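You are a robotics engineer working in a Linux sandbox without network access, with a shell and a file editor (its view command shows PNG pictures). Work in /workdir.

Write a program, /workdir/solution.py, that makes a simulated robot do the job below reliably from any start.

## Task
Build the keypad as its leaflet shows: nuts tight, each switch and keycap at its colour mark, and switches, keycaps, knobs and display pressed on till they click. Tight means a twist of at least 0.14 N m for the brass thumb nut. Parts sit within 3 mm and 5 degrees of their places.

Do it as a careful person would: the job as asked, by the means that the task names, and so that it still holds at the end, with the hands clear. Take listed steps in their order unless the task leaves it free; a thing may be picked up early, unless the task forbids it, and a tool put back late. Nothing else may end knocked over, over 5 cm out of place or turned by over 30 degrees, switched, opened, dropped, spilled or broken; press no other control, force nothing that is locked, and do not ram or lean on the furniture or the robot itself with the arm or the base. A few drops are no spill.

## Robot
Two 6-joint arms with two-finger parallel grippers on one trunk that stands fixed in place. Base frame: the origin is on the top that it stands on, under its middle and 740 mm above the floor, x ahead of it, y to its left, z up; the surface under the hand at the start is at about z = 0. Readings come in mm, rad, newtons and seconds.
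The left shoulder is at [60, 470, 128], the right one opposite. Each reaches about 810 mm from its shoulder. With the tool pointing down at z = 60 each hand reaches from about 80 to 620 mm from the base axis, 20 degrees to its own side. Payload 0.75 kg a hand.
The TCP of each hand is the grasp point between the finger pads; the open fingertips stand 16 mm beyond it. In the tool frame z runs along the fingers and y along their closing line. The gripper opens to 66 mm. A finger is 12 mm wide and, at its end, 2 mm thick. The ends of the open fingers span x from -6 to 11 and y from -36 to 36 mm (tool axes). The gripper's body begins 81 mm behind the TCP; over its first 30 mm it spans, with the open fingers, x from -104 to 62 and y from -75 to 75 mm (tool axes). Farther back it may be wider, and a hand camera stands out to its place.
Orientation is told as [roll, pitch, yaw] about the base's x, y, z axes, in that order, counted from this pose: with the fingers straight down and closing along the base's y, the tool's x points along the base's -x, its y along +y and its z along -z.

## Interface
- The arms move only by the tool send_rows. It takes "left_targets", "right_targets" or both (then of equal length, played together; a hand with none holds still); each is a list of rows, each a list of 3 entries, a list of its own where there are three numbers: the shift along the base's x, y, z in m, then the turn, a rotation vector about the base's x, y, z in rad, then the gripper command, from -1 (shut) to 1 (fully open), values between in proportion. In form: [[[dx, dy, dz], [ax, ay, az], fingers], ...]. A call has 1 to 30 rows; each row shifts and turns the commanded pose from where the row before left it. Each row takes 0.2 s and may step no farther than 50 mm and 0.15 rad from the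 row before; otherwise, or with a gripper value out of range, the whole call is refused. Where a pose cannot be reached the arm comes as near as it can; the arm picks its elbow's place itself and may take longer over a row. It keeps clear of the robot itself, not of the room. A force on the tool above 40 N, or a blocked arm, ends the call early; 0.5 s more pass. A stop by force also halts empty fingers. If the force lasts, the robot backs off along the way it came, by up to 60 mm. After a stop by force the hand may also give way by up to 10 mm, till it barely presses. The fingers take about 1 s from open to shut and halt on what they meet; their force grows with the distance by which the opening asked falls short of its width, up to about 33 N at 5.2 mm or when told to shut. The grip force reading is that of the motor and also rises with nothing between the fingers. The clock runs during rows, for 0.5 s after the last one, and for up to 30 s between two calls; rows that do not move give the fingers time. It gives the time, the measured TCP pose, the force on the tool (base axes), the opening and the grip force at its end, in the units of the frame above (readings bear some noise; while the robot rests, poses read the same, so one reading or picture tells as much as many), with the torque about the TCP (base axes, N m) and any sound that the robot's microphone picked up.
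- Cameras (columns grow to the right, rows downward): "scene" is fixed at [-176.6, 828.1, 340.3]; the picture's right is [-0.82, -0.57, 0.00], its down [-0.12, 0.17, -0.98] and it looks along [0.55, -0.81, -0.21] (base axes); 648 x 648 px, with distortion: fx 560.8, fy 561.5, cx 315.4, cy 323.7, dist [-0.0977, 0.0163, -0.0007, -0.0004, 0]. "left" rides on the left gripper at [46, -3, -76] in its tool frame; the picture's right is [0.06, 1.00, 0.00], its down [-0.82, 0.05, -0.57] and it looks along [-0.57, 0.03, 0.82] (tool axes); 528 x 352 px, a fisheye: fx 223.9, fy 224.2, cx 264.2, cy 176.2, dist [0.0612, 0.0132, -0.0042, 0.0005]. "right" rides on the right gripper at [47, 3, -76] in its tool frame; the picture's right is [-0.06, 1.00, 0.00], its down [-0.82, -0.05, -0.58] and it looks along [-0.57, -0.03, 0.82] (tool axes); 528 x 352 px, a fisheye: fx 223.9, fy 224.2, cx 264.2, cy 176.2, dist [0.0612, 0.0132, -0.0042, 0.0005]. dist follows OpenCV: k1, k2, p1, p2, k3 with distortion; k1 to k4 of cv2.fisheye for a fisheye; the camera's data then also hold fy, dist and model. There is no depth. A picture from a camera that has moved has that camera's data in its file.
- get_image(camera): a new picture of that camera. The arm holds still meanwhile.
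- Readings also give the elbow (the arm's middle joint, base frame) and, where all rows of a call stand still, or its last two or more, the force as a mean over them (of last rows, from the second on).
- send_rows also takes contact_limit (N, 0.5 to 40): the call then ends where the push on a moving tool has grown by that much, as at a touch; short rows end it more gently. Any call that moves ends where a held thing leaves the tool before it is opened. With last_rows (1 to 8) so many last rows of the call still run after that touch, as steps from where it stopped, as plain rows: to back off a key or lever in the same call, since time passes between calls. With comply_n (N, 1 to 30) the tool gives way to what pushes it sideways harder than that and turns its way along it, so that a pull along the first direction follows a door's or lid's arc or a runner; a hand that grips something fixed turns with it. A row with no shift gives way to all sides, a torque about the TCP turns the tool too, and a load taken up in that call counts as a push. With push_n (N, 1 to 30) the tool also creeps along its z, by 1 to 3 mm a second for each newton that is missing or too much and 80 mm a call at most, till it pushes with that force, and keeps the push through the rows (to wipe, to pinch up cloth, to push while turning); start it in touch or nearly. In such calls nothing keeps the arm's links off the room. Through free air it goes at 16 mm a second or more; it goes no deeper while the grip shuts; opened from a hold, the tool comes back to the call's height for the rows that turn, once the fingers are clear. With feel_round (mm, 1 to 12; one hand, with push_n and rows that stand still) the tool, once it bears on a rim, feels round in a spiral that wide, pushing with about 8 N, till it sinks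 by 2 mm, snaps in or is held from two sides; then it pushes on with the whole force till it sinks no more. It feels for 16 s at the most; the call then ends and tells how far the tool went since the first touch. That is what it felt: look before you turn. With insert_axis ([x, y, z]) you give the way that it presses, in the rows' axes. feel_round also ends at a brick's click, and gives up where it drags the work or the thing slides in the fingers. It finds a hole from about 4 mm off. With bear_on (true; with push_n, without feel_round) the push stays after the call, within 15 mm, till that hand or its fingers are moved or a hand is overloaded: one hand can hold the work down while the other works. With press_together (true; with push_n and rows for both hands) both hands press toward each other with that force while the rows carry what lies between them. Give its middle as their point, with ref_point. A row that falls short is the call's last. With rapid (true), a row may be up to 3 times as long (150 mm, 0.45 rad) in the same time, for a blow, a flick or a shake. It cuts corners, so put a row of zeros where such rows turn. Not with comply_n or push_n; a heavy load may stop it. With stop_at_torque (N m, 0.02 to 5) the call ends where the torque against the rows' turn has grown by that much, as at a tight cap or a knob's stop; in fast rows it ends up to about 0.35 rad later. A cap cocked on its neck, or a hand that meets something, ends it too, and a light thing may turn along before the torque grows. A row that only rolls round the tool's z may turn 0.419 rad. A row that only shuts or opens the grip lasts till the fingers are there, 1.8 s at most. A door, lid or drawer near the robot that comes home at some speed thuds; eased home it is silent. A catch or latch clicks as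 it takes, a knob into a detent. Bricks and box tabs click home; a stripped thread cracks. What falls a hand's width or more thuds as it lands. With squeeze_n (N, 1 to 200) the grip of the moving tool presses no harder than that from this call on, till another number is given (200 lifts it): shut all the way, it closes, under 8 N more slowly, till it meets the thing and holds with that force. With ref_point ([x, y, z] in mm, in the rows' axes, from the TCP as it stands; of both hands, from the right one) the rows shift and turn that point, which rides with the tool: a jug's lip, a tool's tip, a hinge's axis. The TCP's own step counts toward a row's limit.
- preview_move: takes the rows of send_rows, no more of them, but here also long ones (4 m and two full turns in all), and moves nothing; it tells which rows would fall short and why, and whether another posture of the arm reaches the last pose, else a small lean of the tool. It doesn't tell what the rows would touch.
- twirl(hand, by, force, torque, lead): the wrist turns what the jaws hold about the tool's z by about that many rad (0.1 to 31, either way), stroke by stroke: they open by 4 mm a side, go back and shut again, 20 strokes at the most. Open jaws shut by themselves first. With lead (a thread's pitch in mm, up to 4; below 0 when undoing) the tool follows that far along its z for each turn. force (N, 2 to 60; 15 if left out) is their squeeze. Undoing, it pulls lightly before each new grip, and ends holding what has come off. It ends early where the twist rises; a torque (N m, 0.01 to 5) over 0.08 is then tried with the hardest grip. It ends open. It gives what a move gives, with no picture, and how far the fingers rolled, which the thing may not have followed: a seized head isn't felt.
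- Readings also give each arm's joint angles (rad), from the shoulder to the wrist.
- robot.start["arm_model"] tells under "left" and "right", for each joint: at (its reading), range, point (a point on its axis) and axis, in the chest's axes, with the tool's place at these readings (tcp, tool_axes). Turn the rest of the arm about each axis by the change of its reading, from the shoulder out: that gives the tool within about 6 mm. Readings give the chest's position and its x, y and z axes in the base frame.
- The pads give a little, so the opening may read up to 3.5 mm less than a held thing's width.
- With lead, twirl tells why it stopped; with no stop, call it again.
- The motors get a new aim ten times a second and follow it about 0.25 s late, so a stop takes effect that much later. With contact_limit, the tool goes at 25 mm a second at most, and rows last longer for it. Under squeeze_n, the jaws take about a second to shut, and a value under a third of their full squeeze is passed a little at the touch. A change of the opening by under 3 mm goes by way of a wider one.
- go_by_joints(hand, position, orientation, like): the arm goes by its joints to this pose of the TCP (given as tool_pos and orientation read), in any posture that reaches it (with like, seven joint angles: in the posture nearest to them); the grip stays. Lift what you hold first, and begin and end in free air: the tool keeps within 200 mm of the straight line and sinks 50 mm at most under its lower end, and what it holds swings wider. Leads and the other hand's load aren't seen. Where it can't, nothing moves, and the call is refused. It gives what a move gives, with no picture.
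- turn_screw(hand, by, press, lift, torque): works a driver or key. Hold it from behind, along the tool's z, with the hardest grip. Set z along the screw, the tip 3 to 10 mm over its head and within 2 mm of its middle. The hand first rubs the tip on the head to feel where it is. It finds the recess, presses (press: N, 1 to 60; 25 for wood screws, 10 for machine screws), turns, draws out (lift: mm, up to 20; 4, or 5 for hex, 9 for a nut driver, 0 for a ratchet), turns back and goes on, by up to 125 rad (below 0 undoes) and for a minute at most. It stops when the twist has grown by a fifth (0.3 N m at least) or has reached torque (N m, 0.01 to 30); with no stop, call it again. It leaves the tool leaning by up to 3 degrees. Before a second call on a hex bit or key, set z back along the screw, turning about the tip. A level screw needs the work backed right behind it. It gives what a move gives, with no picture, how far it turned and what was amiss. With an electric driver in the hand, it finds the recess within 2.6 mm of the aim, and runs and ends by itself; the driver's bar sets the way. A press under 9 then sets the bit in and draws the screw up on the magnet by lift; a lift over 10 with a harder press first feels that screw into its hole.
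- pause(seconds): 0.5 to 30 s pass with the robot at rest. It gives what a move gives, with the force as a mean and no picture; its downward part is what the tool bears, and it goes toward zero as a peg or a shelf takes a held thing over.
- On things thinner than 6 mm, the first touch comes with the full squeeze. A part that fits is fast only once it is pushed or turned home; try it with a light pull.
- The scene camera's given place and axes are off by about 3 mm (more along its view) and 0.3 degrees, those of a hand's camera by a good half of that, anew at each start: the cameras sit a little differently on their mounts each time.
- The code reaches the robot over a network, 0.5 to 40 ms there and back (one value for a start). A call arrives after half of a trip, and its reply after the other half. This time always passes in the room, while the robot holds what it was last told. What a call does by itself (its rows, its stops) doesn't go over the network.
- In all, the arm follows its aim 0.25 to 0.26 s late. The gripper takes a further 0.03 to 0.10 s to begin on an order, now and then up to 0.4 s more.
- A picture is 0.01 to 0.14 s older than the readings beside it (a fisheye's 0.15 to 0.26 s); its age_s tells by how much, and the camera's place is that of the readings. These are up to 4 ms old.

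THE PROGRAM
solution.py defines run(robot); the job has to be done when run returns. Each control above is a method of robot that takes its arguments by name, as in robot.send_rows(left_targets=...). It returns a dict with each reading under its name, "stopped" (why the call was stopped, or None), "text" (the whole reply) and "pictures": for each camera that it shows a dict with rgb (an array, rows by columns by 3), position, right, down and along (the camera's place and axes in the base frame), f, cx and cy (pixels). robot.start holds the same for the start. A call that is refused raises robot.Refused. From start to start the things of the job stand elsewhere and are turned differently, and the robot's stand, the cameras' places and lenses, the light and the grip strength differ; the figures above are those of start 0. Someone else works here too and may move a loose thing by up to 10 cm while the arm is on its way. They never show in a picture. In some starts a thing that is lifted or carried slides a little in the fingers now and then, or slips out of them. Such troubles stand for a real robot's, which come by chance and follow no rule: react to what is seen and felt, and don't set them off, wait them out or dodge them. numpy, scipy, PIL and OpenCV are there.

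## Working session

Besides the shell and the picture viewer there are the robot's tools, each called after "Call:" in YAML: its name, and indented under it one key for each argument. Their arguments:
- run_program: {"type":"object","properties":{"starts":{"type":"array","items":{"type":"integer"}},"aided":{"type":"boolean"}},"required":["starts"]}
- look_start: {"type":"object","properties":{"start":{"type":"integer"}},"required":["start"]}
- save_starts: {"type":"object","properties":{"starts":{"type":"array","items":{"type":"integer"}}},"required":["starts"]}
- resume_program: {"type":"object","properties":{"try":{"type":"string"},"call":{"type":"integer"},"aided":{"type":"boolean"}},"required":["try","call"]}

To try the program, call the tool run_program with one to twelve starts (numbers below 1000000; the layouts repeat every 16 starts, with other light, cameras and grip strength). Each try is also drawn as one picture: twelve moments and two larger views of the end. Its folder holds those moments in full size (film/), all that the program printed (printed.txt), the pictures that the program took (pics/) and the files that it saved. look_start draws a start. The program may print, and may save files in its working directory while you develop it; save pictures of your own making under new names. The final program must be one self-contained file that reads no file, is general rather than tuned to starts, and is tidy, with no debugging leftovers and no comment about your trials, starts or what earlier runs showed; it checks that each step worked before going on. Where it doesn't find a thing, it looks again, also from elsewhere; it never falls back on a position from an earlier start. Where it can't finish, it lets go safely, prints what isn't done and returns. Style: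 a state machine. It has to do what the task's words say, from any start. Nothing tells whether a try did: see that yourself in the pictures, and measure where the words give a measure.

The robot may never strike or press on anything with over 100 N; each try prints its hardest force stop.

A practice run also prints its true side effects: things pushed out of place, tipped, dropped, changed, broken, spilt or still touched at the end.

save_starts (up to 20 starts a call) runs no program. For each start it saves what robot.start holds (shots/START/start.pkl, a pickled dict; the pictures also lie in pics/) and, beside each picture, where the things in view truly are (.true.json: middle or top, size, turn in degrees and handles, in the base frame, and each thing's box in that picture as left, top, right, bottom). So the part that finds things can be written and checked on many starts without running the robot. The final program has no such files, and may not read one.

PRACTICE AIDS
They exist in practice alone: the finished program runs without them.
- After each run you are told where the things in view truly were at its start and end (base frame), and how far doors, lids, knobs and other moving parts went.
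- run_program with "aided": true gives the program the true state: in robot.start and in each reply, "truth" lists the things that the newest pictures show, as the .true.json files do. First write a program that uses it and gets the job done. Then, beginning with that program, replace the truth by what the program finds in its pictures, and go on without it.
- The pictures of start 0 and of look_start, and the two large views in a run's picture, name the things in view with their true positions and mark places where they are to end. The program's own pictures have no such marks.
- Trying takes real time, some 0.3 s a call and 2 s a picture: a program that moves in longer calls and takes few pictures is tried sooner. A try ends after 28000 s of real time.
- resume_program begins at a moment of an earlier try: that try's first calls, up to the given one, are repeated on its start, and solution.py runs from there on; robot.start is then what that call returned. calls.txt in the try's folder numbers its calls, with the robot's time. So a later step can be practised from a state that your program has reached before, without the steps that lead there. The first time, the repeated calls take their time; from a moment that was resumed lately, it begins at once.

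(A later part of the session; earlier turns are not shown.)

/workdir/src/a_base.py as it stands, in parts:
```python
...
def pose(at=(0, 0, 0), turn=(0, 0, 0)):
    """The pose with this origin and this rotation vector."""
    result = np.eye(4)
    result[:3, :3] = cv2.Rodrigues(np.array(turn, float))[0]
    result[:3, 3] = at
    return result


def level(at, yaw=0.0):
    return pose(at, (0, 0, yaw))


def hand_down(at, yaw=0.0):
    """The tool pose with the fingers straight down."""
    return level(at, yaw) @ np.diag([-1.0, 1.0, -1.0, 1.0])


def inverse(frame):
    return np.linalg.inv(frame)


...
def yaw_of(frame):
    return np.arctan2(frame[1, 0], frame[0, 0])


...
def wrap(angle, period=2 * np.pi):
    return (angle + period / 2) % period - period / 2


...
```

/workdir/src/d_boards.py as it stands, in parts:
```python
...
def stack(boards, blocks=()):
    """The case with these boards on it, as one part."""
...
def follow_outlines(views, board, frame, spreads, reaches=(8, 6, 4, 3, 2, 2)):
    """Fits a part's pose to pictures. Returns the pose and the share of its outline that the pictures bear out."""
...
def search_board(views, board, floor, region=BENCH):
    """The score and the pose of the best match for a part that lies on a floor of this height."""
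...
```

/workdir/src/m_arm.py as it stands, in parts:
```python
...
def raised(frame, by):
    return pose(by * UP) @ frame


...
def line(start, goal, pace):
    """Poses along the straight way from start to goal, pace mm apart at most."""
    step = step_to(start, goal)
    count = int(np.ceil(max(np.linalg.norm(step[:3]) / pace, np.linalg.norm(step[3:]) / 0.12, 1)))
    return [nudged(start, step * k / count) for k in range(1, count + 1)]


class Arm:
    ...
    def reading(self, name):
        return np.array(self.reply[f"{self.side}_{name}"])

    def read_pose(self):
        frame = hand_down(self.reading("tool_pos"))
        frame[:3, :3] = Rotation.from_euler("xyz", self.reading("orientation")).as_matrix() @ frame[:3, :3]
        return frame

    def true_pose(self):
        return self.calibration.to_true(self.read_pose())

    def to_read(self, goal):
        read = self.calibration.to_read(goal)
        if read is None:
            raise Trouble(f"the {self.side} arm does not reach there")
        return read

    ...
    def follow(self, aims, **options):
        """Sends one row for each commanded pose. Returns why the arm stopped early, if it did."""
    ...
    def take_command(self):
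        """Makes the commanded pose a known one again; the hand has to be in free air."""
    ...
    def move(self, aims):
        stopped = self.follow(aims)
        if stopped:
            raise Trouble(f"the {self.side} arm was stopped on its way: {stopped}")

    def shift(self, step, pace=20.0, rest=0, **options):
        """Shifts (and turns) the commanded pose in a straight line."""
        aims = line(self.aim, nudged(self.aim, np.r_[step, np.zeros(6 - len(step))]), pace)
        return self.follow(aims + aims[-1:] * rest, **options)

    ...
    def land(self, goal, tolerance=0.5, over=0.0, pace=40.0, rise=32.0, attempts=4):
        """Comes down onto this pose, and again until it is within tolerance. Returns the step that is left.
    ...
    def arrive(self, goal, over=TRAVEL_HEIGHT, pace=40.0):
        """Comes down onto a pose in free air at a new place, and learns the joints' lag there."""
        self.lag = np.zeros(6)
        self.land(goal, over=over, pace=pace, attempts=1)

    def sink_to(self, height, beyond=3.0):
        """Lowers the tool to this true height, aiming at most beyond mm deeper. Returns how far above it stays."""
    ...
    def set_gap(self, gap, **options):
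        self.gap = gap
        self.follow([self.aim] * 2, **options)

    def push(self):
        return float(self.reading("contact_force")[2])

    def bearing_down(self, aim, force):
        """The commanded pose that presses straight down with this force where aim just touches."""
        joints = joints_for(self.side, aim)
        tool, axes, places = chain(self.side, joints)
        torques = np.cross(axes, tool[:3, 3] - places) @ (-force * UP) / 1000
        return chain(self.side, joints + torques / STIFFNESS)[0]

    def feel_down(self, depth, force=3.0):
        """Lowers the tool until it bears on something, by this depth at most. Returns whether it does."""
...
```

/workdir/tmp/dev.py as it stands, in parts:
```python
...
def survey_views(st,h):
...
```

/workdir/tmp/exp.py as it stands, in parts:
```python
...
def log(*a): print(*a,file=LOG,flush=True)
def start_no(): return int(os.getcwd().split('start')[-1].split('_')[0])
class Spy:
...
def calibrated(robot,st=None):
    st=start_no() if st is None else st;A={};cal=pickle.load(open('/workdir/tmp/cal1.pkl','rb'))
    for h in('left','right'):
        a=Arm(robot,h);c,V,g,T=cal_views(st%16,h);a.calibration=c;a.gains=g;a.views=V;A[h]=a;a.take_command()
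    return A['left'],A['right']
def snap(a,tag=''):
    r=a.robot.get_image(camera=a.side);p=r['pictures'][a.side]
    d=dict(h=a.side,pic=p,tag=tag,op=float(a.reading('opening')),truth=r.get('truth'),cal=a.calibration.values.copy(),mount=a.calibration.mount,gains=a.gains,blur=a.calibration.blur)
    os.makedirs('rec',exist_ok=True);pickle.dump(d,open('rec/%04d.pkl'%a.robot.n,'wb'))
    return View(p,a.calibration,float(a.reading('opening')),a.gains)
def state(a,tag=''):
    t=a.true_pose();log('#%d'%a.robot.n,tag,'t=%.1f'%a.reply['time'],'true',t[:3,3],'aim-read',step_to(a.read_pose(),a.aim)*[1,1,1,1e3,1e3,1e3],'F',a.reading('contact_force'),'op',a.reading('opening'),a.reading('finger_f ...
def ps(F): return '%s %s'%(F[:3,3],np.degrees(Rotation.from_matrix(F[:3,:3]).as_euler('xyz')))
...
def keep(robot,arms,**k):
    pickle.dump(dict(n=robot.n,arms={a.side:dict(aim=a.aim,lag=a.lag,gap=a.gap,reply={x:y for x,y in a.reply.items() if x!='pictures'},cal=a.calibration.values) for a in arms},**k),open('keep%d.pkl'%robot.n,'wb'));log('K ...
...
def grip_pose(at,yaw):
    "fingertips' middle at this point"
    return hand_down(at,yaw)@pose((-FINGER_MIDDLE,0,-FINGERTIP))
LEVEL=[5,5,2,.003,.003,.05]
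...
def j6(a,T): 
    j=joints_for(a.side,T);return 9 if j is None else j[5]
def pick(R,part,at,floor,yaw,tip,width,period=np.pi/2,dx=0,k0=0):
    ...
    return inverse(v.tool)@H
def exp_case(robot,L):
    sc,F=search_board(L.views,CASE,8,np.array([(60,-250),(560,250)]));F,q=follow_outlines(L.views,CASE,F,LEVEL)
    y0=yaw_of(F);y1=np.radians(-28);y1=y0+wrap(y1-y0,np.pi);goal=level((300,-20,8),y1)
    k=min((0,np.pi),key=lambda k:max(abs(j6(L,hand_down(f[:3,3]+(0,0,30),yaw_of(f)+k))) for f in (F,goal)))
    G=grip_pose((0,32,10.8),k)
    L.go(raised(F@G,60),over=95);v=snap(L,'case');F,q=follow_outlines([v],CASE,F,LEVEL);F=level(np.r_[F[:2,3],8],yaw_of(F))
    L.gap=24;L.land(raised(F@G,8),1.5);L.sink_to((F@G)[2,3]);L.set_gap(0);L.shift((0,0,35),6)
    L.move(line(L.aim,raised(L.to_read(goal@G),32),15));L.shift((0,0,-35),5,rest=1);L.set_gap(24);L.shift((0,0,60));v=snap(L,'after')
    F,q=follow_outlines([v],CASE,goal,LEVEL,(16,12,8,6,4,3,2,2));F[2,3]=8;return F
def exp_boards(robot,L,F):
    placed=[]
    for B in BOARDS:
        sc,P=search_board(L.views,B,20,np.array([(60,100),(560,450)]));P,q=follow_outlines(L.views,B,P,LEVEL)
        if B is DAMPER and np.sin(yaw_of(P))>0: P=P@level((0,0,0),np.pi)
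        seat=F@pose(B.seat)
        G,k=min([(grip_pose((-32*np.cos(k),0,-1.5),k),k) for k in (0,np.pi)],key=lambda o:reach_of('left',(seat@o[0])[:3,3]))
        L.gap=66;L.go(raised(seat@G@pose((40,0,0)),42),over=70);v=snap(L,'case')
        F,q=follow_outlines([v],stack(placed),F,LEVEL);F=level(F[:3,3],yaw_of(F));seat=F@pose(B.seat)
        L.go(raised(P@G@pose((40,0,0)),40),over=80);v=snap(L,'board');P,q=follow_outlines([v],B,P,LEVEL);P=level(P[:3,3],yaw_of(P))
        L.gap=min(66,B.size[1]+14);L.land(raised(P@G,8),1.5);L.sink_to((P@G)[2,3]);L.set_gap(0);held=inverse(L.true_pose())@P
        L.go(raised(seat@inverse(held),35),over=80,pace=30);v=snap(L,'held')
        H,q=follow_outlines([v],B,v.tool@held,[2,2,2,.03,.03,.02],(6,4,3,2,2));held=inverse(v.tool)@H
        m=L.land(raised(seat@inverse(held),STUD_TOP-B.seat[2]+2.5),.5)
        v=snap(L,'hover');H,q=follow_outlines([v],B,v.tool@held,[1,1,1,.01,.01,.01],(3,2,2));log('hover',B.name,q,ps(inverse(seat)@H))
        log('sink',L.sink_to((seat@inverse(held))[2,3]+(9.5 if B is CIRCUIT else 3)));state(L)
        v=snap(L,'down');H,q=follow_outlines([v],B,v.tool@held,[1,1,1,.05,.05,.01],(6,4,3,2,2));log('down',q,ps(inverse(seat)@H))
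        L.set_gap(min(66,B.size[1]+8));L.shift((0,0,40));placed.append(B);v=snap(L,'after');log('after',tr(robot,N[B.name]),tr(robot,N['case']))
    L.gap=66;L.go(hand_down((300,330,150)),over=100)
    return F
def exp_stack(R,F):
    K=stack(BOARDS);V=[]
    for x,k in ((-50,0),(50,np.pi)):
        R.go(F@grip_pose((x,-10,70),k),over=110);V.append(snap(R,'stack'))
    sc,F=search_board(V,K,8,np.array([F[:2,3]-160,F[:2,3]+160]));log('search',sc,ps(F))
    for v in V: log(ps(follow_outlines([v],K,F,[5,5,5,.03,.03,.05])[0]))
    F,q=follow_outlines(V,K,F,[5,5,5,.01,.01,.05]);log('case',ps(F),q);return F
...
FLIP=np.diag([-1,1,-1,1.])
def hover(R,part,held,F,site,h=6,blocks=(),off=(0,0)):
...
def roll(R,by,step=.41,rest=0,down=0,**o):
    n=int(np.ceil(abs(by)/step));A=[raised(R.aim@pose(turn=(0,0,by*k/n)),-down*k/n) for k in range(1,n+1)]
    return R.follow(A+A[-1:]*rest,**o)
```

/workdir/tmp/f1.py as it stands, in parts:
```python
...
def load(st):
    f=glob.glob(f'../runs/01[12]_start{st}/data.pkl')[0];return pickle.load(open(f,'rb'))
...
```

```bash
cd /workdir
python3 - <<'E'
s=open('/workdir/tmp/exp.py').read()
a=s.index("def exp_case");b=s.index("def exp_boards")
s=s[:a]+'''def exp_case(robot,L):
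    sc,F=search_board(L.views,CASE,8,np.array([(60,-250),(560,250)]));F,q=follow_outlines(L.views,CASE,F,LEVEL)
    y0=yaw_of(F);y1=np.radians(-28);y1=y0+wrap(y1-y0,np.pi);goal=level((300,-20,8),y1)
    k=min((0,np.pi),key=lambda k:max(abs(j6(L,hand_down(f[:3,3]+(0,0,30),yaw_of(f)+k))) for f in (F,goal)))
    G=grip_pose((0,32,10.8),k)
    L.arrive(raised(F@G,60));v=snap(L,'case');F,q=follow_outlines([v],CASE,F,[5,5,3,.03,.03,.05]);log('case',ps(F),q)
    L.gap=24;L.land(raised(F@G,8),1.5);log(L.feel_down(14),ps(inverse(F@G)@L.true_pose()));state(L);L.shift((0,0,3));L.set_gap(0);state(L);L.shift((0,0,35),6);state(L)
    L.move(line(L.aim,raised(L.to_read(goal@G),32),15));L.shift((0,0,-35),5,rest=1);L.set_gap(24);L.shift((0,0,60));v=snap(L,'after')
    F,q=follow_outlines([v],CASE,goal,LEVEL,(16,12,8,6,4,3,2,2));F[2,3]=8;return F
'''+s[b:]
s=s.replace("L.go(raised(P@G@pose((40,0,0)),40),over=80)","L.arrive(raised(P@G@pose((40,0,0)),40),over=80)").replace("L.go(raised(seat@inverse(held),35),over=80,pace=30)","L.arrive(raised(seat@inverse(held),35),over=80,pace=30)")
open('/workdir/tmp/exp.py','w').write(s)
E
cat > solution.py <<'E'
exec(open('/workdir/tmp/exp.py').read())
import traceback
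def run(robot):
    robot=Spy(robot);L,R=calibrated(robot);st=start_no();T=survey_views(st,'right')[3]
    F=exp_boards(robot,L,exp_case(robot,L));F=exp_stack(R,F);keep(robot,(L,R),F=F);log(list(R.reply.keys())[15:])
    def where(tag): log('  ',tag,'#%d'%robot.n,'j6 %.3f %.3f'%(j6(R,R.read_pose()),j6(R,R.aim)-j6(R,R.read_pose())),'at',(inverse(F@site)@R.true_pose()@held)[:3,3].round(1),'F',R.reading('contact_force'),'T',R.reading('torque')[2],'op',R.reading('opening'))
    def tn():
        snap(R);t=pickle.load(open('rec/%04d.pkl'%robot.n,'rb'))['truth'];c=[x for x in t if 'case' in x['name']][0];n=min((x for x in t if 'nut' in x['name']),key=lambda x:np.linalg.norm(x['centre'][:2]-(F@site)[:2,3]))
        log('     case',c['centre'][:2],c['yaw'],'nut',n['centre'],n['yaw'],n['tilt'],n['foot_top_z'])
    def holding(): return 16.5<R.reading('opening')<21
    for x,t in zip(STUD_X,[t for n,t in T.items() if 'nut' in n]):
        part=('nut','brass',0);R.follow([R.aim],squeeze_n=200)
        held=pick(R,part,np.array(t['centre'][:2])-(4,1),8,0,4,19.6,period=.3,dx=2.5)
        if not holding(): R.gap=40;continue
        F,site,held=hover(R,part,held,F,pose((x,STUD_Y,STUD_TOP)))
        R.feel_down(10);where('down');tn();home=R.read_pose()[:3,3];ok=False
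        for i in range(12):
            R.set_gap(0,squeeze_n=8 if x<0 else 14)
            if not holding(): break
            by=2.5-j6(R,R.aim);s=roll(R,by,rest=2,down=.8*by/6.28,stop_at_torque=.1);where('rolled');home[2]-=.8*by/6.28
            if s: ok=True;break
            R.set_gap(28);tn();R.shift(np.clip(.5*(home-R.read_pose()[:3,3]),-2,2));roll(R,-4.7)
        tn()
        if ok and holding():
            R.set_gap(28);roll(R,-1-j6(R,R.aim),rest=2);roll(R,.1,.02,rest=3);where('free+')
            R.set_gap(0,squeeze_n=200);R.follow([R.aim]*3);where('shut')
            if x>0 and holding(): R.move([R.bearing_down(R.aim,12)]*4);where('pressed')
            for i in range(12 if x<0 else 24):
                if not holding(): break
                roll(R,.04,.02,rest=3);where('tight')
                if i%3==2: tn()
                if 'crack' in R.reply['text']: break
        R.set_gap(30);R.shift((0,0,60));tn();R.take_command()
        F=exp_stack(R,F)
E
```

```text
(no output)
```

Call:
run_program:
  starts: [2,4]
  aided: true

```text
start 2: the program ran to its end; ended at 480 s after 282 calls; force stops 0; side effects: none; picture: runs/023_start2/film.png
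truly, at the start (base frame, mm): keypad case middle [275.0, 1.0, 20.0], turned -88.0 degrees; keypad circuit board middle [256.0, 281.0, 29.0], turned -88.0 degrees; damper frame middle [337.0, 284.0, 22.0], turned -88.0 degrees; switch plate middle [401.0, 286.0, 21.0], turned -88.0 degrees; brass thumb nut middle [405.0, -168.0, 15.0], turned 97.0 degrees; brass thumb nut middle [391.0, -222.0, 15.0], turned -88.0 degrees; red key switch middle [229.0, -314.0, 15.0], turned 103.0 degrees; brown key switch middle [176.0, -125.0, 7.0], turned 34.0 degrees; blue key switch middle [41.0, -315.0, 7.0], turned -144.0 degrees; white key switch middle [87.0, -187.0, 7.0], turned -8.0 degrees; green key switch middle [284.0, -352.0, 15.0], turned -88.0 degrees; yellow key switch middle [198.0, -198.0, 7.0], turned 116.0 degrees; red keycap middle [320.0, -170.0, 13.0], turned -101.0 degrees; brown keycap middle [338.0, -354.0, 13.0], turned -88.0 degrees; blue keycap middle [301.0, -269.0, 13.0], turned -39.0 degrees; white keycap middle [215.0, -483.0, 5.0], turned -72.0 degrees
truly, at the end (base frame, mm): keypad case middle [296.0, -20.0, 20.0], turned -31.0 degrees; keypad circuit board middle [295.0, -21.0, 29.0], turned -31.0 degrees; damper frame middle [288.0, -33.0, 23.0], turned -31.0 degrees; switch plate middle [288.0, -33.0, 26.0], turned -31.0 degrees; brass thumb nut middle [223.0, 6.0, 33.0], turned -20.0 degrees; brass thumb nut middle [353.0, -72.0, 33.0], turned -54.0 degrees; red key switch middle [229.0, -314.0, 15.0], turned 103.0 degrees; brown key switch middle [176.0, -125.0, 7.0], turned 34.0 degrees; blue key switch middle [41.0, -315.0, 7.0], turned -144.0 degrees; white key switch middle [87.0, -187.0, 7.0], turned -8.0 degrees; green key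 switch middle [284.0, -352.0, 15.0], turned -88.0 degrees; yellow key switch middle [198.0, -198.0, 7.0], turned 116.0 degrees; red keycap middle [320.0, -170.0, 13.0], turned -101.0 degrees; brown keycap middle [338.0, -354.0, 13.0], turned -88.0 degrees; blue keycap middle [301.0, -269.0, 13.0], turned -39.0 degrees; white keycap middle [215.0, -483.0, 5.0], turned -72.0 degrees

start 4: the program ran to its end; ended at 481 s after 291 calls; force stops 0; side effects: none; picture: runs/023_start4/film.png
truly, at the start (base frame, mm): keypad case middle [288.0, 9.0, 19.0], turned -5.0 degrees; keypad circuit board middle [279.0, 287.0, 29.0], turned -92.0 degrees; damper frame middle [360.0, 284.0, 22.0], turned -92.0 degrees; switch plate middle [423.0, 282.0, 21.0], turned -92.0 degrees; brass thumb nut middle [417.0, -147.0, 15.0], turned 44.0 degrees; brass thumb nut middle [377.0, -224.0, 15.0], turned -92.0 degrees; red key switch middle [235.0, -300.0, 15.0], turned -6.0 degrees; brown key switch middle [221.0, -156.0, 15.0], turned -142.0 degrees; blue key switch middle [213.0, -400.0, 15.0], turned -20.0 degrees; white key switch middle [180.0, -230.0, 7.0], turned -12.0 degrees; green key switch middle [185.0, -349.0, 8.0], turned 97.0 degrees; yellow key switch middle [203.0, -194.0, 15.0], turned -149.0 degrees; red keycap middle [320.0, -206.0, 13.0], turned -92.0 degrees; brown keycap middle [314.0, -351.0, 13.0], turned -92.0 degrees; blue keycap middle [318.0, -254.0, 13.0], turned -92.0 degrees; white keycap middle [277.0, -382.0, 13.0], turned -102.0 degrees
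truly, at the end (base frame, mm): keypad case middle [300.0, -13.0, 20.0], turned -28.0 degrees; keypad circuit board middle [298.0, -15.0, 29.0], turned -28.0 degrees; damper frame middle [292.0, -26.0, 23.0], turned -28.0 degrees; switch plate middle [292.0, -26.0, 26.0], turned -28.0 degrees; brass thumb nut middle [225.0, 9.0, 33.0], turned -89.0 degrees; brass thumb nut middle [360.0, -62.0, 33.0], turned -59.0 degrees; red key switch middle [235.0, -300.0, 15.0], turned -6.0 degrees; brown key switch middle [221.0, -156.0, 15.0], turned -142.0 degrees; blue key switch middle [213.0, -400.0, 15.0], turned -20.0 degrees; white key switch middle [180.0, -230.0, 7.0], turned -12.0 degrees; green key switch middle [185.0, -349.0, 8.0], turned 97.0 degrees; yellow key switch middle [203.0, -194.0, 15.0], turned -149.0 degrees; red keycap middle [320.0, -206.0, 13.0], turned -92.0 degrees; brown keycap middle [314.0, -351.0, 13.0], turned -92.0 degrees; blue keycap middle [318.0, -254.0, 13.0], turned -92.0 degrees; white keycap middle [277.0, -382.0, 13.0], turned -102.0 degrees
```

```bash
cd /workdir; head -6 runs/023_start4/log.txt | tr -s ' ' | cut -c1-200; sed -n '/KEPT/,$p' runs/023_start2/log.txt | tr -s ' ' | cut -c1-200 | awk '{ if ($1=="case" && $0 ~ /nut/) printf " |%s", $0; else printf "\n%s", $0 }'
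```

```text
case [283.77 6.88 7.01] [ 1.27 0.33 -5.11] 0.6940298507462687
True [-0.44 1.49 -0.51] [0.23 0.14 0.03]
#9 t=19.7 true [290.8 39.26 35.23] aim-read [ 1.95 -1.14 1.42 -9.19 -4.05 -1.59] F [-1.4 1.1 7.8] op 24.2 0.1 
#11 t=21.7 true [290.29 38.36 35.13] aim-read [ 2.45 -0.24 4.52 -8.42 -7.12 -1.55] F [-1.4 0.6 1.8] op 6.9 33.0 
#12 t=23.5 true [286.68 46.4 45.57] aim-read [ 5.95 -8.34 29.22 -62.62 -34.08 -1.56] F [-0.7 -0.5 -8.6] op 6.9 33.7 
hover circuit board 0.8846153846153846 [-0.63 0.24 13.17] [-0.28 -0.15 0.03]

KEPT 82
['right_opening', 'right_finger_force', 'right_joint angles', 'right_elbow', "right joints allow a turn about the tool's z of", 'chest position', 'chest axes', 'truth', 'pictures']
look ('nut', 'brass', 0) [ 399.1 -168.72 8. ] [0. 0. 0.]
pre [ 399.1 -168.41 7.75] [0. 0. 0.]
#90 shut t=169.0 true [ 399.61 -168.2 26.87] aim-read [ 0.37 2.94 6.16 10.97 -11.1 -6.21] F [-0.9 -0.4 3.6] op 18.5 32.7 
held [ 0.7 0.22 -0.77] [-0.64 0.85 -0. ] in tool [-0.25 -0.11 19.9 ] [ 179.5 -0.62 -145.64]
case [290.25 -20.04 11.35] [ -0.12 -0.17 -29.52] 0.7784090909090909
#97 hover t=185.1 true [217.35 4.63 59.74] aim-read [-2.06 2.71 5.91 13.6 -6.02 -1.22] F [0.8 1.6 1.4] op 18.5 33.1 
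case [290.36 -20.21 11.73] [ -0.18 -0.18 -29.62] 0.7625 part [-0.31 -0.32 6.41] [ 0.04 -0.17 0.11]
 down #102 j6 -1.390 0.009 at [ 0.5 -0.1 -2.4] F [-0.6 -1. 5.6] T -0.01 op 18.6 | case [296.0, -21.0] -29.0 nut [222.0, 4.0, 37.0] -144.0 0 [31.0, 44.0]
 rolled #105 j6 2.483 0.017 at [-0.3 0.7 -4. ] F [-0.7 -1. 5.7] T 0.07 op 18.6 | case [296.0, -20.0] -29.0 nut [222.0, 4.0, 37.0] 1.0 0 [31.0, 44.0]
 rolled #111 j6 2.488 0.012 at [ 0.6 0.5 -7.8] F [1.9 2.7 2.6] T 0.08 op 18.6 | case [295.0, -21.0] -29.0 nut [222.0, 3.0, 36.0] 111.0 0 [30.0, 43.0]
 rolled #117 j6 2.491 0.009 at [-0.9 2.3 -7.5] F [1. 1.3 3.1] T 0.04 op 18.7 | case [295.0, -21.0] -29.0 nut [221.0, 2.0, 36.0] -143.0 0 [29.0, 42.0]
 rolled #123 j6 2.484 0.016 at [-0.2 1.8 -5. ] F [-0.8 -1.1 3.7] T 0.04 op 18.6 | case [295.0, -21.0] -29.0 nut [221.0, 3.0, 35.0] -35.0 0 [29.0, 42.0]
 rolled #129 j6 2.493 0.007 at [ 0.2 1.6 -6.3] F [-0.3 1.6 1.7] T 0.07 op 18.6 | case [295.0, -21.0] -29.0 nut [221.0, 2.0, 35.0] 72.0 0 [28.0, 41.0]
 rolled #135 j6 2.492 0.008 at [ 0.1 1.3 -4.1] F [ 0.4 -2.1 2.6] T 0.03 op 18.6 | case [295.0, -21.0] -29.0 nut [222.0, 3.0, 34.0] -179.0 0 [28.0, 41.0]
 rolled #141 j6 2.497 0.003 at [-0.3 1.7 -6.6] F [-1.8 -3.8 -0.4] T 0.09 op 18.9 | case [295.0, -21.0] -29.0 nut [221.0, 3.0, 34.0] -71.0 0 [27.0, 40.0]
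 rolled #147 j6 2.496 0.004 at [ 0.1 0.7 -5.3] F [ 0.3 -3.5 1. ] T 0.07 op 18.8 | case [295.0, -20.0] -29.0 nut [222.0, 4.0, 33.0] 36.0 0 [27.0, 40.0]
 #153 send_rows {'stop_at_torque': 0.1} | stopped in row 10 (right hand): the held thing left the tool; the commanded pose is now the measured one
 rolled #153 j6 1.409 0.000 at [14.9 2.1 -7.1] F [0.5 0.2 1.2] T -0.02 op 0.0 | case [297.0, -19.0] -30.0 nut [224.0, 6.0, 33.0] -19.0 0 [26.0, 39.0] | case [297.0, -19.0] -30.0 nut [224.0, 6.0, 33.0] -19.0 0 [26.0, 39.0]
search 2661.8096 [292.36 -18.21 8. ] [ 0. 0. -32.]
[291.53 -19.9 8.44] [ -0.01 -0.03 -30.33]
[291.73 -19.38 9.25] [ -0.55 -0.14 -30.04]
case [291.35 -19.33 9.01] [ 0.07 -0.04 -30.1 ] 0.8110236220472441
look ('nut', 'brass', 0) [ 385.77 -222.23 8. ] [0. 0. 0.]
pre [ 385.75 -222. 7.97] [0. 0. 0.]
#171 shut t=310.9 true [ 385.89 -221.69 26.72] aim-read [ 0.72 2.7 3.79 5.94 -9.61 -3.1 ] F [-0.3 -1. 3.7] op 19.0 32.9 
held [ 0.53 0.39 -0.83] [-1.06 1.41 -0.01] in tool [-0.44 -0.16 19.58] [ 179.05 -1.21 -145.69]
case [291.4 -18.99 9.95] [ 0.03 -0.03 -30.11] 0.7734806629834254
#179 hover t=328.7 true [349.28 -69.47 57.55] aim-read [-0.72 2.9 6.86 9.15 -9.74 1.38] F [0.6 0.1 1.1] op 19.0 33.1 
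case [291.21 -18.85 10.36] [ -0.02 -0.06 -30. ] 0.7934782608695652 part [ 0.08 -0.01 5.52] [ 0.11 0.25 -0.45]
 down #184 j6 1.462 0.003 at [-0.1 -0.7 -1.9] F [-0.9 -2.2 5.3] T -0.01 op 18.8 | case [297.0, -20.0] -30.0 nut [355.0, -71.0, 37.0] -151.0 0 [31.0, 44.0]
 rolled #187 j6 2.493 0.007 at [-0.2 -0.7 -2. ] F [-0.2 -0.7 6.4] T 0.04 op 19.0 | case [297.0, -20.0] -30.0 nut [355.0, -71.0, 37.0] 151.0 0 [31.0, 44.0]
 rolled #193 j6 2.492 0.008 at [ 0. -3.2 -7.4] F [-0.9 -2.6 0.9] T 0.04 op 18.5 | case [296.0, -20.0] -31.0 nut [354.0, -72.0, 37.0] -122.0 0 [30.0, 43.0]
 rolled #199 j6 2.497 0.003 at [-0.7 -1.3 -6.3] F [-0.4 -1.4 -0.4] T 0.04 op 18.7 | case [296.0, -20.0] -31.0 nut [354.0, -72.0, 36.0] -22.0 0 [30.0, 43.0]
 rolled #205 j6 2.489 0.011 at [-0.3 -1.7 -4.5] F [-1.6 -2.1 1.1] T 0.08 op 19.4 | case [296.0, -20.0] -31.0 nut [354.0, -71.0, 36.0] 69.0 0 [29.0, 42.0]
 rolled #211 j6 2.494 0.006 at [-0. -2. -5.1] F [ 0.1 -2.3 -0.7] T 0.04 op 18.7 | case [296.0, -20.0] -30.0 nut [354.0, -71.0, 35.0] 163.0 0 [28.0, 41.0]
 rolled #217 j6 2.490 0.010 at [-0.7 -2. -5.4] F [ 0. -0.8 1.8] T 0.06 op 19.2 | case [296.0, -20.0] -31.0 nut [354.0, -72.0, 34.0] -103.0 0 [28.0, 41.0]
 rolled #223 j6 2.494 0.006 at [-0.7 -2.1 -5.4] F [-2.2 -2.3 1.1] T 0.07 op 18.5 | case [296.0, -20.0] -31.0 nut [354.0, -72.0, 34.0] -15.0 0 [27.0, 40.0]
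 rolled #229 j6 2.493 0.007 at [-0.2 -1.8 -5.1] F [ 0.1 -1.9 2.3] T 0.06 op 18.7 | case [296.0, -20.0] -31.0 nut [354.0, -71.0, 33.0] 90.0 0 [27.0, 40.0]
 #235 send_rows {'stop_at_torque': 0.1} | stopped in row 7 (right hand): the torque grew by the amount asked; the commanded pose is now the measured one
 rolled #235 j6 0.282 0.000 at [ 0.4 -0.7 -5.3] F [-0.6 0.6 -0.3] T -0.19 op 18.5 | case [296.0, -20.0] -31.0 nut [354.0, -71.0, 33.0] -36.0 0 [26.0, 39.0]
 free+ #239 j6 -0.939 0.039 at [-2.8 -0.1 -3.4] F [0.8 0.4 0.3] T 0.06 op 27.6
 shut #241 j6 -0.938 0.038 at [-2.3 0.1 -3.4] F [-0.5 -1.2 0.3] T 0.1 op 18.2
 pressed #242 j6 -0.937 0.037 at [-2.4 0.3 -3.5] F [ 2.2 3.1 11.1] T 0.1 op 18.2
 tight #243 j6 -0.901 0.041 at [-2.4 0.2 -3.5] F [2.8 4.6 8.5] T 0.14 op 18.2
 tight #244 j6 -0.862 0.042 at [-2.2 0.2 -3.5] F [ 2.7 4.7 10.3] T 0.2 op 18.2
 tight #245 j6 -0.815 0.035 at [-2.2 0.3 -3.6] F [ 3.1 3. 11.5] T 0.16 op 18.2 | case [296.0, -20.0] -31.0 nut [354.0, -72.0, 33.0] -42.0 0 [26.0, 39.0]
 tight #247 j6 -0.778 0.038 at [-2. 0.5 -3.8] F [2.8 3.5 8.7] T 0.2 op 18.2
 tight #248 j6 -0.740 0.040 at [-1.9 0.4 -3.9] F [2.2 2.4 7.9] T 0.16 op 18.2
 tight #249 j6 -0.699 0.039 at [-1.7 0.3 -3.9] F [2.8 3.6 8.4] T 0.2 op 18.2 | case [296.0, -20.0] -31.0 nut [354.0, -72.0, 33.0] -47.0 0 [26.0, 39.0]
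 tight #251 j6 -0.655 0.035 at [-1.6 0.4 -4. ] F [2.7 4.2 9.2] T 0.2 op 18.2
 tight #252 j6 -0.621 0.041 at [-1.5 0.3 -4. ] F [2.2 3. 8.9] T 0.17 op 18.2
 tight #253 j6 -0.577 0.037 at [-1.3 0.2 -4.2] F [2.7 4.1 8.7] T 0.21 op 18.5 | case [296.0, -20.0] -31.0 nut [354.0, -72.0, 33.0] -51.0 0 [26.0, 39.0]
 tight #255 j6 -0.542 0.042 at [-1.3 0. -4.2] F [ 3.8 4.3 11.4] T 0.21 op 18.6
 tight #256 j6 -0.495 0.035 at [-1.1 -0.1 -4.4] F [0.8 2.2 6.2] T 0.19 op 18.7
 tight #257 j6 -0.458 0.038 at [-0.9 -0.3 -4.4] F [1.4 2.3 7.3] T 0.13 op 18.7 | case [296.0, -20.0] -31.0 nut [354.0, -72.0, 33.0] -53.0 0 [26.0, 39.0]
 tight #259 j6 -0.415 0.035 at [-1. -0.7 -4.4] F [0.8 3.3 6.1] T 0.19 op 19.0
 tight #260 j6 -0.378 0.038 at [-0.9 -1. -4.5] F [1.1 1. 6.3] T 0.14 op 19.0
 tight #261 j6 -0.332 0.032 at [-0.7 -1.2 -4.6] F [ 1.7 2.5 12. ] T 0.12 op 19.0 | case [296.0, -20.0] -31.0 nut [354.0, -72.0, 33.0] -53.0 0 [26.0, 39.0]
 tight #263 j6 -0.296 0.036 at [-0.5 -1.3 -4.6] F [ 1.1 -0.1 7.2] T 0.11 op 19.0
 tight #264 j6 -0.249 0.029 at [-0.4 -1.5 -4.8] F [0. 0.8 8.5] T 0.07 op 18.9
 tight #265 j6 -0.209 0.029 at [-0.4 -1.5 -4.9] F [1. 1.7 8.5] T 0.08 op 18.9 | case [296.0, -20.0] -31.0 nut [354.0, -72.0, 33.0] -54.0 0 [26.0, 39.0]
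 tight #267 j6 -0.168 0.028 at [-0.4 -1.7 -5.1] F [1.9 1. 9.4] T 0.07 op 18.6
 tight #268 j6 -0.125 0.025 at [-0.3 -1.9 -5.3] F [1.7 1.7 8.4] T 0.06 op 18.5
 tight #269 j6 -0.082 0.022 at [-0.4 -2.2 -5.4] F [0.4 1. 7. ] T 0.02 op 18.1 | case [296.0, -20.0] -31.0 nut [353.0, -72.0, 33.0] -54.0 0 [26.0, 39.0]
 tight #271 j6 -0.053 0.033 at [-0.4 -2.5 -5.4] F [-0.4 -0.5 6.6] T 0.12 op 18.1
 tight #272 j6 -0.014 0.034 at [-0.3 -2.3 -5.7] F [1.6 2. 8.5] T 0.18 op 18.1
 tight #273 j6 0.032 0.028 at [-0.3 -2.5 -5.8] F [ 0.7 1.4 11.8] T 0.17 op 18.2 | case [296.0, -20.0] -31.0 nut [353.0, -72.0, 33.0] -54.0 0 [26.0, 39.0] | case [296.0, -20.0] -31.0 nut [353.0, -72.0, 33.0] -54.0 0 [26.0, 39.0]
search 2788.3948 [289.21 -18.85 8. ] [ 0. 0. -32.]
[290.56 -19.49 6.32] [ 0.07 0.12 -31.23]
[291.25 -19.69 10.42] [ -0.53 -0.09 -31. ]
case [289.68 -18.81 8.12] [ 0.05 0.47 -31.13] 0.7609819121447028
```

```bash
cd /workdir
cat > solution.py <<'E'
exec(open('/workdir/tmp/exp.py').read())
import traceback
def run(robot):
    robot=Spy(robot);L,R=calibrated(robot);st=start_no();T=survey_views(st,'right')[3]
    F=exp_boards(robot,L,exp_case(robot,L));F=exp_stack(R,F);keep(robot,(L,R),F=F)
    def where(tag): log('  ',tag,'#%d'%robot.n,'j6 %.2f'%j6(R,R.read_pose()),'at',(inverse(F@site)@R.true_pose()@held)[:3,3].round(1),'Fz',R.push(),'T',R.reading('torque')[2],'op',R.reading('opening'),(R.reply['stopped'] or '')[11:50])
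    def tn():
        snap(R);t=pickle.load(open('rec/%04d.pkl'%robot.n,'rb'))['truth'];c=[x for x in t if 'case' in x['name']][0];n=min((x for x in t if 'nut' in x['name']),key=lambda x:np.linalg.norm(x['centre'][:2]-(F@site)[:2,3]))
        log('     case',c['centre'][:2],c['yaw'],'nut',n['yaw']-c['yaw'],n['foot_top_z'][0])
    def holding(): return 16.5<R.reading('opening')<21
    def regrip(dx,a=-1):
        nonlocal F
        R.set_gap(32);R.shift((0,0,45));R.take_command()
        G=F@pose((x,STUD_Y,19.5));k=yaw_of(G);G=min((level(G[:3,3],y)@grip_pose((0,0,0),0)@pose((3.5-dx,0,0)) for y in np.arange(0,6.28,.1)),key=lambda g:abs(j6(R,g)-a))
        R.arrive(raised(G,30),over=0);v=snap(R);F,q=follow_outlines([v],stack(BOARDS),F,[5,5,3,.005,.005,.04],(12,8,6,4,3,2,2))
        G[:3,3]=(F@pose((x,STUD_Y,19.5))@level((0,0,0),yaw_of(G@FLIP)-yaw_of(F))@grip_pose((0,0,0),0)@pose((3.5-dx,0,0)))[:3,3]
        R.land(raised(G,3),.8);R.sink_to(G[2,3]);R.set_gap(0,squeeze_n=200);where('regrip %.2f'%q)
    for x,t in zip(STUD_X,[t for n,t in T.items() if 'nut' in n]):
        part=('nut','brass',0);R.follow([R.aim],squeeze_n=200)
        held=pick(R,part,np.array(t['centre'][:2])-(4,1),8,0,2.5,19.6,period=.3,dx=2.5)
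        if not holding(): R.gap=40;continue
        F,site,held=hover(R,part,held,F,pose((x,STUD_Y,STUD_TOP)))
        R.feel_down(10);where('down');home=R.read_pose()[:3,3]-(0,0,2.5);ok=False
        for i in range(12):
            R.set_gap(0,squeeze_n=15)
            if not holding(): break
            by=2.5-j6(R,R.aim);s=roll(R,by,rest=1,stop_at_torque=.1)
            if s: ok=True;break
            R.set_gap(28);R.shift(np.clip(.4*(home-R.read_pose()[:3,3]),-2,2));roll(R,-4.7)
        where('end %d'%i);tn()
        if ok:
            dx=3.5 if x<0 else 0
            for tq,step in ((-.1,.05),(.15,.05),(.2,.05),(.25,.05),(-.15,.05),(.3,.1),(.4,.1),(.6,.2),(-.2,.05),(-.3,.05)):
                regrip(dx)
                if not holding(): break
                roll(R,.6*np.sign(tq),step,stop_at_torque=abs(tq));where('tq %.2f'%tq);tn()
        R.set_gap(30);R.shift((0,0,60));R.take_command()
        F=exp_stack(R,F)
E
```

```text
(no output)
```

Call:
run_program:
  starts: [2,4]
  aided: true

```text
start 2: the program ran to its end; ended at 769 s after 442 calls; force stops 0; side effects: none; picture: runs/024_start2/film.png
truly, at the start (base frame, mm): keypad case middle [275.0, 1.0, 20.0], turned -88.0 degrees; keypad circuit board middle [256.0, 281.0, 29.0], turned -88.0 degrees; damper frame middle [337.0, 284.0, 22.0], turned -88.0 degrees; switch plate middle [401.0, 286.0, 21.0], turned -88.0 degrees; brass thumb nut middle [405.0, -168.0, 15.0], turned 97.0 degrees; brass thumb nut middle [391.0, -222.0, 15.0], turned -88.0 degrees; red key switch middle [229.0, -314.0, 15.0], turned 103.0 degrees; brown key switch middle [176.0, -125.0, 7.0], turned 34.0 degrees; blue key switch middle [41.0, -315.0, 7.0], turned -144.0 degrees; white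 key switch middle [87.0, -187.0, 7.0], turned -8.0 degrees; green key switch middle [284.0, -352.0, 15.0], turned -88.0 degrees; yellow key switch middle [198.0, -198.0, 7.0], turned 116.0 degrees; red keycap middle [320.0, -170.0, 13.0], turned -101.0 degrees; brown keycap middle [338.0, -354.0, 13.0], turned -88.0 degrees; blue keycap middle [301.0, -269.0, 13.0], turned -39.0 degrees; white keycap middle [215.0, -483.0, 5.0], turned -72.0 degrees
truly, at the end (base frame, mm): keypad case middle [295.0, -16.0, 20.0], turned -33.0 degrees; keypad circuit board middle [293.0, -18.0, 29.0], turned -32.0 degrees; damper frame middle [287.0, -29.0, 23.0], turned -32.0 degrees; switch plate middle [287.0, -29.0, 25.0], turned -32.0 degrees; brass thumb nut middle [223.0, 12.0, 33.0], turned -54.0 degrees; brass thumb nut middle [351.0, -70.0, 33.0], turned -63.0 degrees; red key switch middle [229.0, -314.0, 15.0], turned 103.0 degrees; brown key switch middle [176.0, -125.0, 7.0], turned 34.0 degrees; blue key switch middle [41.0, -315.0, 7.0], turned -144.0 degrees; white key switch middle [87.0, -187.0, 7.0], turned -8.0 degrees; green key switch middle [284.0, -352.0, 15.0], turned -88.0 degrees; yellow key switch middle [198.0, -198.0, 7.0], turned 116.0 degrees; red keycap middle [320.0, -170.0, 13.0], turned -101.0 degrees; brown keycap middle [338.0, -354.0, 13.0], turned -88.0 degrees; blue keycap middle [301.0, -269.0, 13.0], turned -39.0 degrees; white keycap middle [215.0, -483.0, 5.0], turned -72.0 degrees

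start 4: the program ran to its end; ended at 748 s after 438 calls; force stops 0; side effects: none; picture: runs/024_start4/film.png
truly, at the start (base frame, mm): keypad case middle [288.0, 9.0, 19.0], turned -5.0 degrees; keypad circuit board middle [279.0, 287.0, 29.0], turned -92.0 degrees; damper frame middle [360.0, 284.0, 22.0], turned -92.0 degrees; switch plate middle [423.0, 282.0, 21.0], turned -92.0 degrees; brass thumb nut middle [417.0, -147.0, 15.0], turned 44.0 degrees; brass thumb nut middle [377.0, -224.0, 15.0], turned -92.0 degrees; red key switch middle [235.0, -300.0, 15.0], turned -6.0 degrees; brown key switch middle [221.0, -156.0, 15.0], turned -142.0 degrees; blue key switch middle [213.0, -400.0, 15.0], turned -20.0 degrees; white key switch middle [180.0, -230.0, 7.0], turned -12.0 degrees; green key switch middle [185.0, -349.0, 8.0], turned 97.0 degrees; yellow key switch middle [203.0, -194.0, 15.0], turned -149.0 degrees; red keycap middle [320.0, -206.0, 13.0], turned -92.0 degrees; brown keycap middle [314.0, -351.0, 13.0], turned -92.0 degrees; blue keycap middle [318.0, -254.0, 13.0], turned -92.0 degrees; white keycap middle [277.0, -382.0, 13.0], turned -102.0 degrees
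truly, at the end (base frame, mm): keypad case middle [300.0, -11.0, 20.0], turned -29.0 degrees; keypad circuit board middle [298.0, -12.0, 29.0], turned -29.0 degrees; damper frame middle [292.0, -23.0, 23.0], turned -29.0 degrees; switch plate middle [292.0, -24.0, 26.0], turned -29.0 degrees; brass thumb nut middle [226.0, 13.0, 33.0], turned -97.0 degrees; brass thumb nut middle [359.0, -61.0, 36.0], turned 70.0 degrees; red key switch middle [235.0, -300.0, 15.0], turned -6.0 degrees; brown key switch middle [221.0, -156.0, 15.0], turned -142.0 degrees; blue key switch middle [213.0, -400.0, 15.0], turned -20.0 degrees; white key switch middle [180.0, -230.0, 7.0], turned -12.0 degrees; green key switch middle [185.0, -349.0, 8.0], turned 97.0 degrees; yellow key switch middle [203.0, -194.0, 15.0], turned -149.0 degrees; red keycap middle [320.0, -206.0, 13.0], turned -92.0 degrees; brown keycap middle [314.0, -351.0, 13.0], turned -92.0 degrees; blue keycap middle [318.0, -254.0, 13.0], turned -92.0 degrees; white keycap middle [277.0, -382.0, 13.0], turned -102.0 degrees
```

```bash
cd /workdir; for s in 2 4; do sed -n '/KEPT/,$p' runs/024_start$s/log.txt | grep -E "^  +(end|tq|case|regrip)|heard" | tr -s ' ' | cut -c1-200 | awk '{ if ($1=="case") printf " |%s", $0; else if ($1=="regrip") printf "\n[%s op %s]", $5, $(NF); else if ($1=="end") printf "\n%s", $0; else printf "%s", $0 }'; done
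```

```text
 end 8 #136 j6 -0.44 at [-6.8 2.1 -6.3] Fz 0.6 T -0.05 op 0.0 row 7 (right hand): the held thing left | case [297.0, -15.0] -32.0 nut -3.0 26.0
[-1.05 op 18.9] tq -0.10 #148 j6 -1.28 at [ 5.4 -0.4 -6.8] Fz -1.3 T 0.23 op 18.4 row 7 (right hand): the torque grew by  | case [297.0, -15.0] -32.0 nut -2.0 26.0
[-1.05 op 18.8] tq 0.15 #158 j6 -0.61 at [ 2.6 -1.1 -6. ] Fz 0.5 T -0.19 op 18.5 row 10 (right hand): the torque grew by | case [296.0, -15.0] -32.0 nut -4.0 26.0
[-1.06 op 18.9] tq 0.20 #170 j6 -0.50 at [ 3.1 -2.4 -7. ] Fz 0.6 T -0.11 op 18.3 row 12 (right hand): the torque grew by | case [296.0, -15.0] -32.0 nut -10.0 26.0
[-1.06 op 18.6] tq 0.25 #182 j6 -0.47 at [ 3.2 -2.3 -7.2] Fz 2.3 T 0.25 op 18.3  | case [296.0, -15.0] -32.0 nut -14.0 25.0
[-1.05 op 18.2] tq -0.15 #194 j6 -1.11 at [ 3.1 -0.3 -6.9] Fz -1.6 T 0.19 op 18.2 row 3 (right hand): the torque grew by  | case [296.0, -15.0] -32.0 nut -14.0 26.0
[-1.05 op 18.0] tq 0.30 #204 j6 -0.46 at [ 2.2 -1.1 -7.7] Fz 4.1 T 0.18 op 18.6  | case [296.0, -15.0] -32.0 nut -30.0 26.0
[-1.05 op 18.8] tq 0.40 #215 j6 -0.46 at [ 2.5 -1.8 -5.5] Fz 0.2 T 0.15 op 18.7  | case [296.0, -16.0] -32.0 nut -30.0 26.0
[-1.06 op 18.7] tq 0.60 #227 j6 -0.46 at [-0.5 2.1 -4.7] Fz 10.2 T 0.2 op 18.5  | case [296.0, -16.0] -32.0 nut -30.0 26.0
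[-1.05 op 18.8] tq -0.20 #240 j6 -1.49 at [ 5.2 0.4 -7.3] Fz -1.3 T 0.17 op 18.3 row 10 (right hand): the torque grew by | case [296.0, -16.0] -32.0 nut -29.0 26.0
[-1.06 op 18.7] tq -0.30 #252 j6 -1.63 at [ 3.7 0.5 -7.5] Fz 4.4 T -0.14 op 18.0  | case [296.0, -16.0] -32.0 nut -22.0 26.0
 end 8 #321 j6 1.05 at [-1.1 -2.5 -6.3] Fz 0.4 T -0.03 op 18.4 row 9 (right hand): the torque grew by  | case [295.0, -16.0] -33.0 nut -5.0 26.0
[-1.06 op 18.3] tq -0.10 #333 j6 -1.64 at [ 0.2 -0.6 -6.6] Fz 2.7 T -0.04 op 18.3  | case [295.0, -16.0] -33.0 nut 28.0 26.0
[-1.06 op 18.7] tq 0.15 #346 j6 -0.47 at [-0.9 0.7 -6. ] Fz 2.1 T 0.11 op 18.0  | case [294.0, -17.0] -33.0 nut 4.0 26.0
[-1.06 op 18.0] tq 0.20 #359 j6 -0.47 at [-0.9 -0.2 -6.8] Fz 4.8 T 0.18 op 18.1  | case [294.0, -17.0] -33.0 nut -28.0 26.0
[-1.06 op 18.2] tq 0.25 #370 j6 -1.02 at [-0.9 0.2 -6.7] Fz 0.8 T -0.06 op 18.2 row 3 (right hand): the torque grew by  | case [294.0, -17.0] -33.0 nut -29.0 26.0
[-1.06 op 18.2] tq -0.15 #381 j6 -1.14 at [-0.7 0.1 -4.8] Fz 0.9 T 0.17 op 17.8 row 3 (right hand): the torque grew by  | case [294.0, -17.0] -33.0 nut -29.0 26.0
[-1.06 op 18.1] tq 0.30 #392 j6 -0.48 at [ 1.2 -3.7 -4.7] Fz 5.4 T 0.27 op 18.0  | case [294.0, -17.0] -33.0 nut -30.0 26.0
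[-1.07 op 18.1] tq 0.40 #402 j6 -0.48 at [ 1.5 -5. -5.7] Fz 7.3 T 0.36 op 17.3  | case [294.0, -17.0] -33.0 nut -30.0 26.0
[-1.06 op 18.1] tq 0.60 #413 j6 -0.47 at [ 1.1 -4. -6.4] Fz 8.9 T 0.09 op 17.2  | case [295.0, -16.0] -33.0 nut -31.0 26.0
[-1.06 op 17.9] tq -0.20 #424 j6 -1.14 at [-1.5 0.3 -5.2] Fz 0.3 T 0.13 op 18.2 row 3 (right hand): the torque grew by  | case [295.0, -16.0] -33.0 nut -30.0 26.0
[-1.06 op 18.0] tq -0.30 #434 j6 -1.20 at [-0.9 -0. -4.9] Fz 2.3 T 0.04 op 18.5 row 4 (right hand): the torque grew by  | case [295.0, -16.0] -33.0 nut -30.0 26.0
 end 8 #152 j6 -1.21 at [-10.1 1.1 -6. ] Fz 0.8 T 0.0 op 12.5 row 4 (right hand): the torque grew by  | case [300.0, -11.0] -28.0 nut -55.0 26.0
[-0.92 op 18.7] tq -0.10 #165 j6 -1.03 at [ 3.9 -0.5 -5.5] Fz 1.3 T 0.2 op 18.2 row 4 (right hand): the torque grew by  | case [300.0, -11.0] -28.0 nut -54.0 26.0
[-0.91 op 18.4] tq 0.15 #176 j6 -0.73 at [ 2.9 -1.4 -5.4] Fz 3.1 T -0.05 op 18.4 row 5 (right hand): the torque grew by  | case [300.0, -11.0] -28.0 nut -65.0 26.0
[-0.91 op 18.2] tq 0.20 #187 j6 -0.82 at [ 3.4 -2. -4.9] Fz 2.3 T -0.16 op 18.2 row 3 (right hand): the torque grew by  | case [300.0, -11.0] -28.0 nut -66.0 26.0
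[-0.92 op 18.5] tq 0.25 #197 j6 -0.67 at [ 1.6 -1.3 -5.8] Fz 2.8 T -0.12 op 18.3 row 6 (right hand): the torque grew by  | case [300.0, -11.0] -28.0 nut -73.0 26.0
[-0.91 op 18.9] tq -0.15 #208 j6 -0.93 at [ 4.3 -1.5 -5. ] Fz 2.7 T 0.12 op 18.9 row 3 (right hand): the torque grew by  | case [300.0, -11.0] -28.0 nut -72.0 26.0
[-0.91 op 18.9] tq 0.30 #220 j6 -0.32 at [ 1.9 -1.1 -5.9] Fz 4.2 T 0.25 op 18.5  | case [300.0, -11.0] -28.0 nut -79.0 25.0
[-0.91 op 18.9] tq 0.40 #232 j6 -0.32 at [ 1.8 -1.4 -6.8] Fz 1.7 T 0.22 op 18.9  | case [300.0, -11.0] -28.0 nut -79.0 25.0
[-0.91 op 18.8] tq 0.60 #243 j6 -0.33 at [ 1.7 -1.9 -5.8] Fz 1.8 T 0.26 op 18.8  | case [300.0, -11.0] -28.0 nut -80.0 26.0
[-0.91 op 18.7] tq -0.20 #255 j6 -1.26 at [ 6.3 -0.2 -6.1] Fz 1.4 T 0.09 op 18.2 row 8 (right hand): the torque grew by  | case [300.0, -11.0] -28.0 nut -79.0 26.0
[-0.92 op 18.9] tq -0.30 #266 j6 -1.49 at [ 4. 0.8 -5. ] Fz 6.3 T -0.27 op 18.5  | case [300.0, -11.0] -28.0 nut -69.0 26.0
 end 3 #311 j6 1.79 at [-6.1 -0.3 -7.3] Fz 2.1 T -0.09 op 17.3 row 12 (right hand): the torque grew by | case [300.0, -11.0] -29.0 nut 165.0 29.0
[-0.92 op 18.5] tq -0.10 #322 j6 -1.51 at [-0.6 -0.5 -4.9] Fz 2.4 T -0.09 op 18.5  | case [300.0, -11.0] -29.0 nut 200.0 29.0
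[-0.93 op 18.6] tq 0.15 #334 j6 -0.33 at [-0.3 -1.1 -5.3] Fz 5.3 T 0.08 op 18.5  | case [300.0, -11.0] -29.0 nut 166.0 29.0
[-0.92 op 18.4] tq 0.20 #345 j6 -0.33 at [-0.6 0.4 -4.8] Fz 5.6 T 0.06 op 18.4  | case [300.0, -11.0] -29.0 nut 133.0 29.0
[-0.92 op 18.1] tq 0.25 #355 j6 -0.32 at [-0.6 -1. -5.2] Fz 5.8 T 0.07 op 18.0  | case [300.0, -11.0] -29.0 nut 101.0 29.0
[-0.92 op 17.9] tq -0.15 #369 j6 -1.51 at [-0.9 -0.8 -6.1] Fz 3.8 T -0.07 op 17.9  | case [300.0, -11.0] -29.0 nut 135.0 29.0
[-0.92 op 18.2] tq 0.30 #382 j6 -0.33 at [-0.6 -0.4 -5.9] Fz 3.9 T 0.05 op 18.2  | case [300.0, -11.0] -29.0 nut 102.0 29.0
[-0.92 op 18.3] tq 0.40 #394 j6 -0.33 at [-0.7 -0.4 -6. ] Fz 3.6 T 0.07 op 18.3  | case [300.0, -11.0] -29.0 nut 69.0 29.0
[-0.93 op 17.9] tq 0.60 #406 j6 -0.33 at [-0.7 -0.2 -5.7] Fz 4.5 T 0.05 op 17.9  | case [300.0, -11.0] -29.0 nut 33.0 29.0
[-0.92 op 18.5] tq -0.20 #420 j6 -1.51 at [-1.5 -1.1 -5.4] Fz 4.2 T -0.05 op 18.5  | case [300.0, -11.0] -29.0 nut 64.0 29.0
[-0.93 op 17.9] tq -0.30 #430 j6 -1.52 at [-0.6 -0.6 -5.3] Fz 1.8 T -0.07 op 17.9  | case [300.0, -11.0] -29.0 nut 99.0 29.0
```

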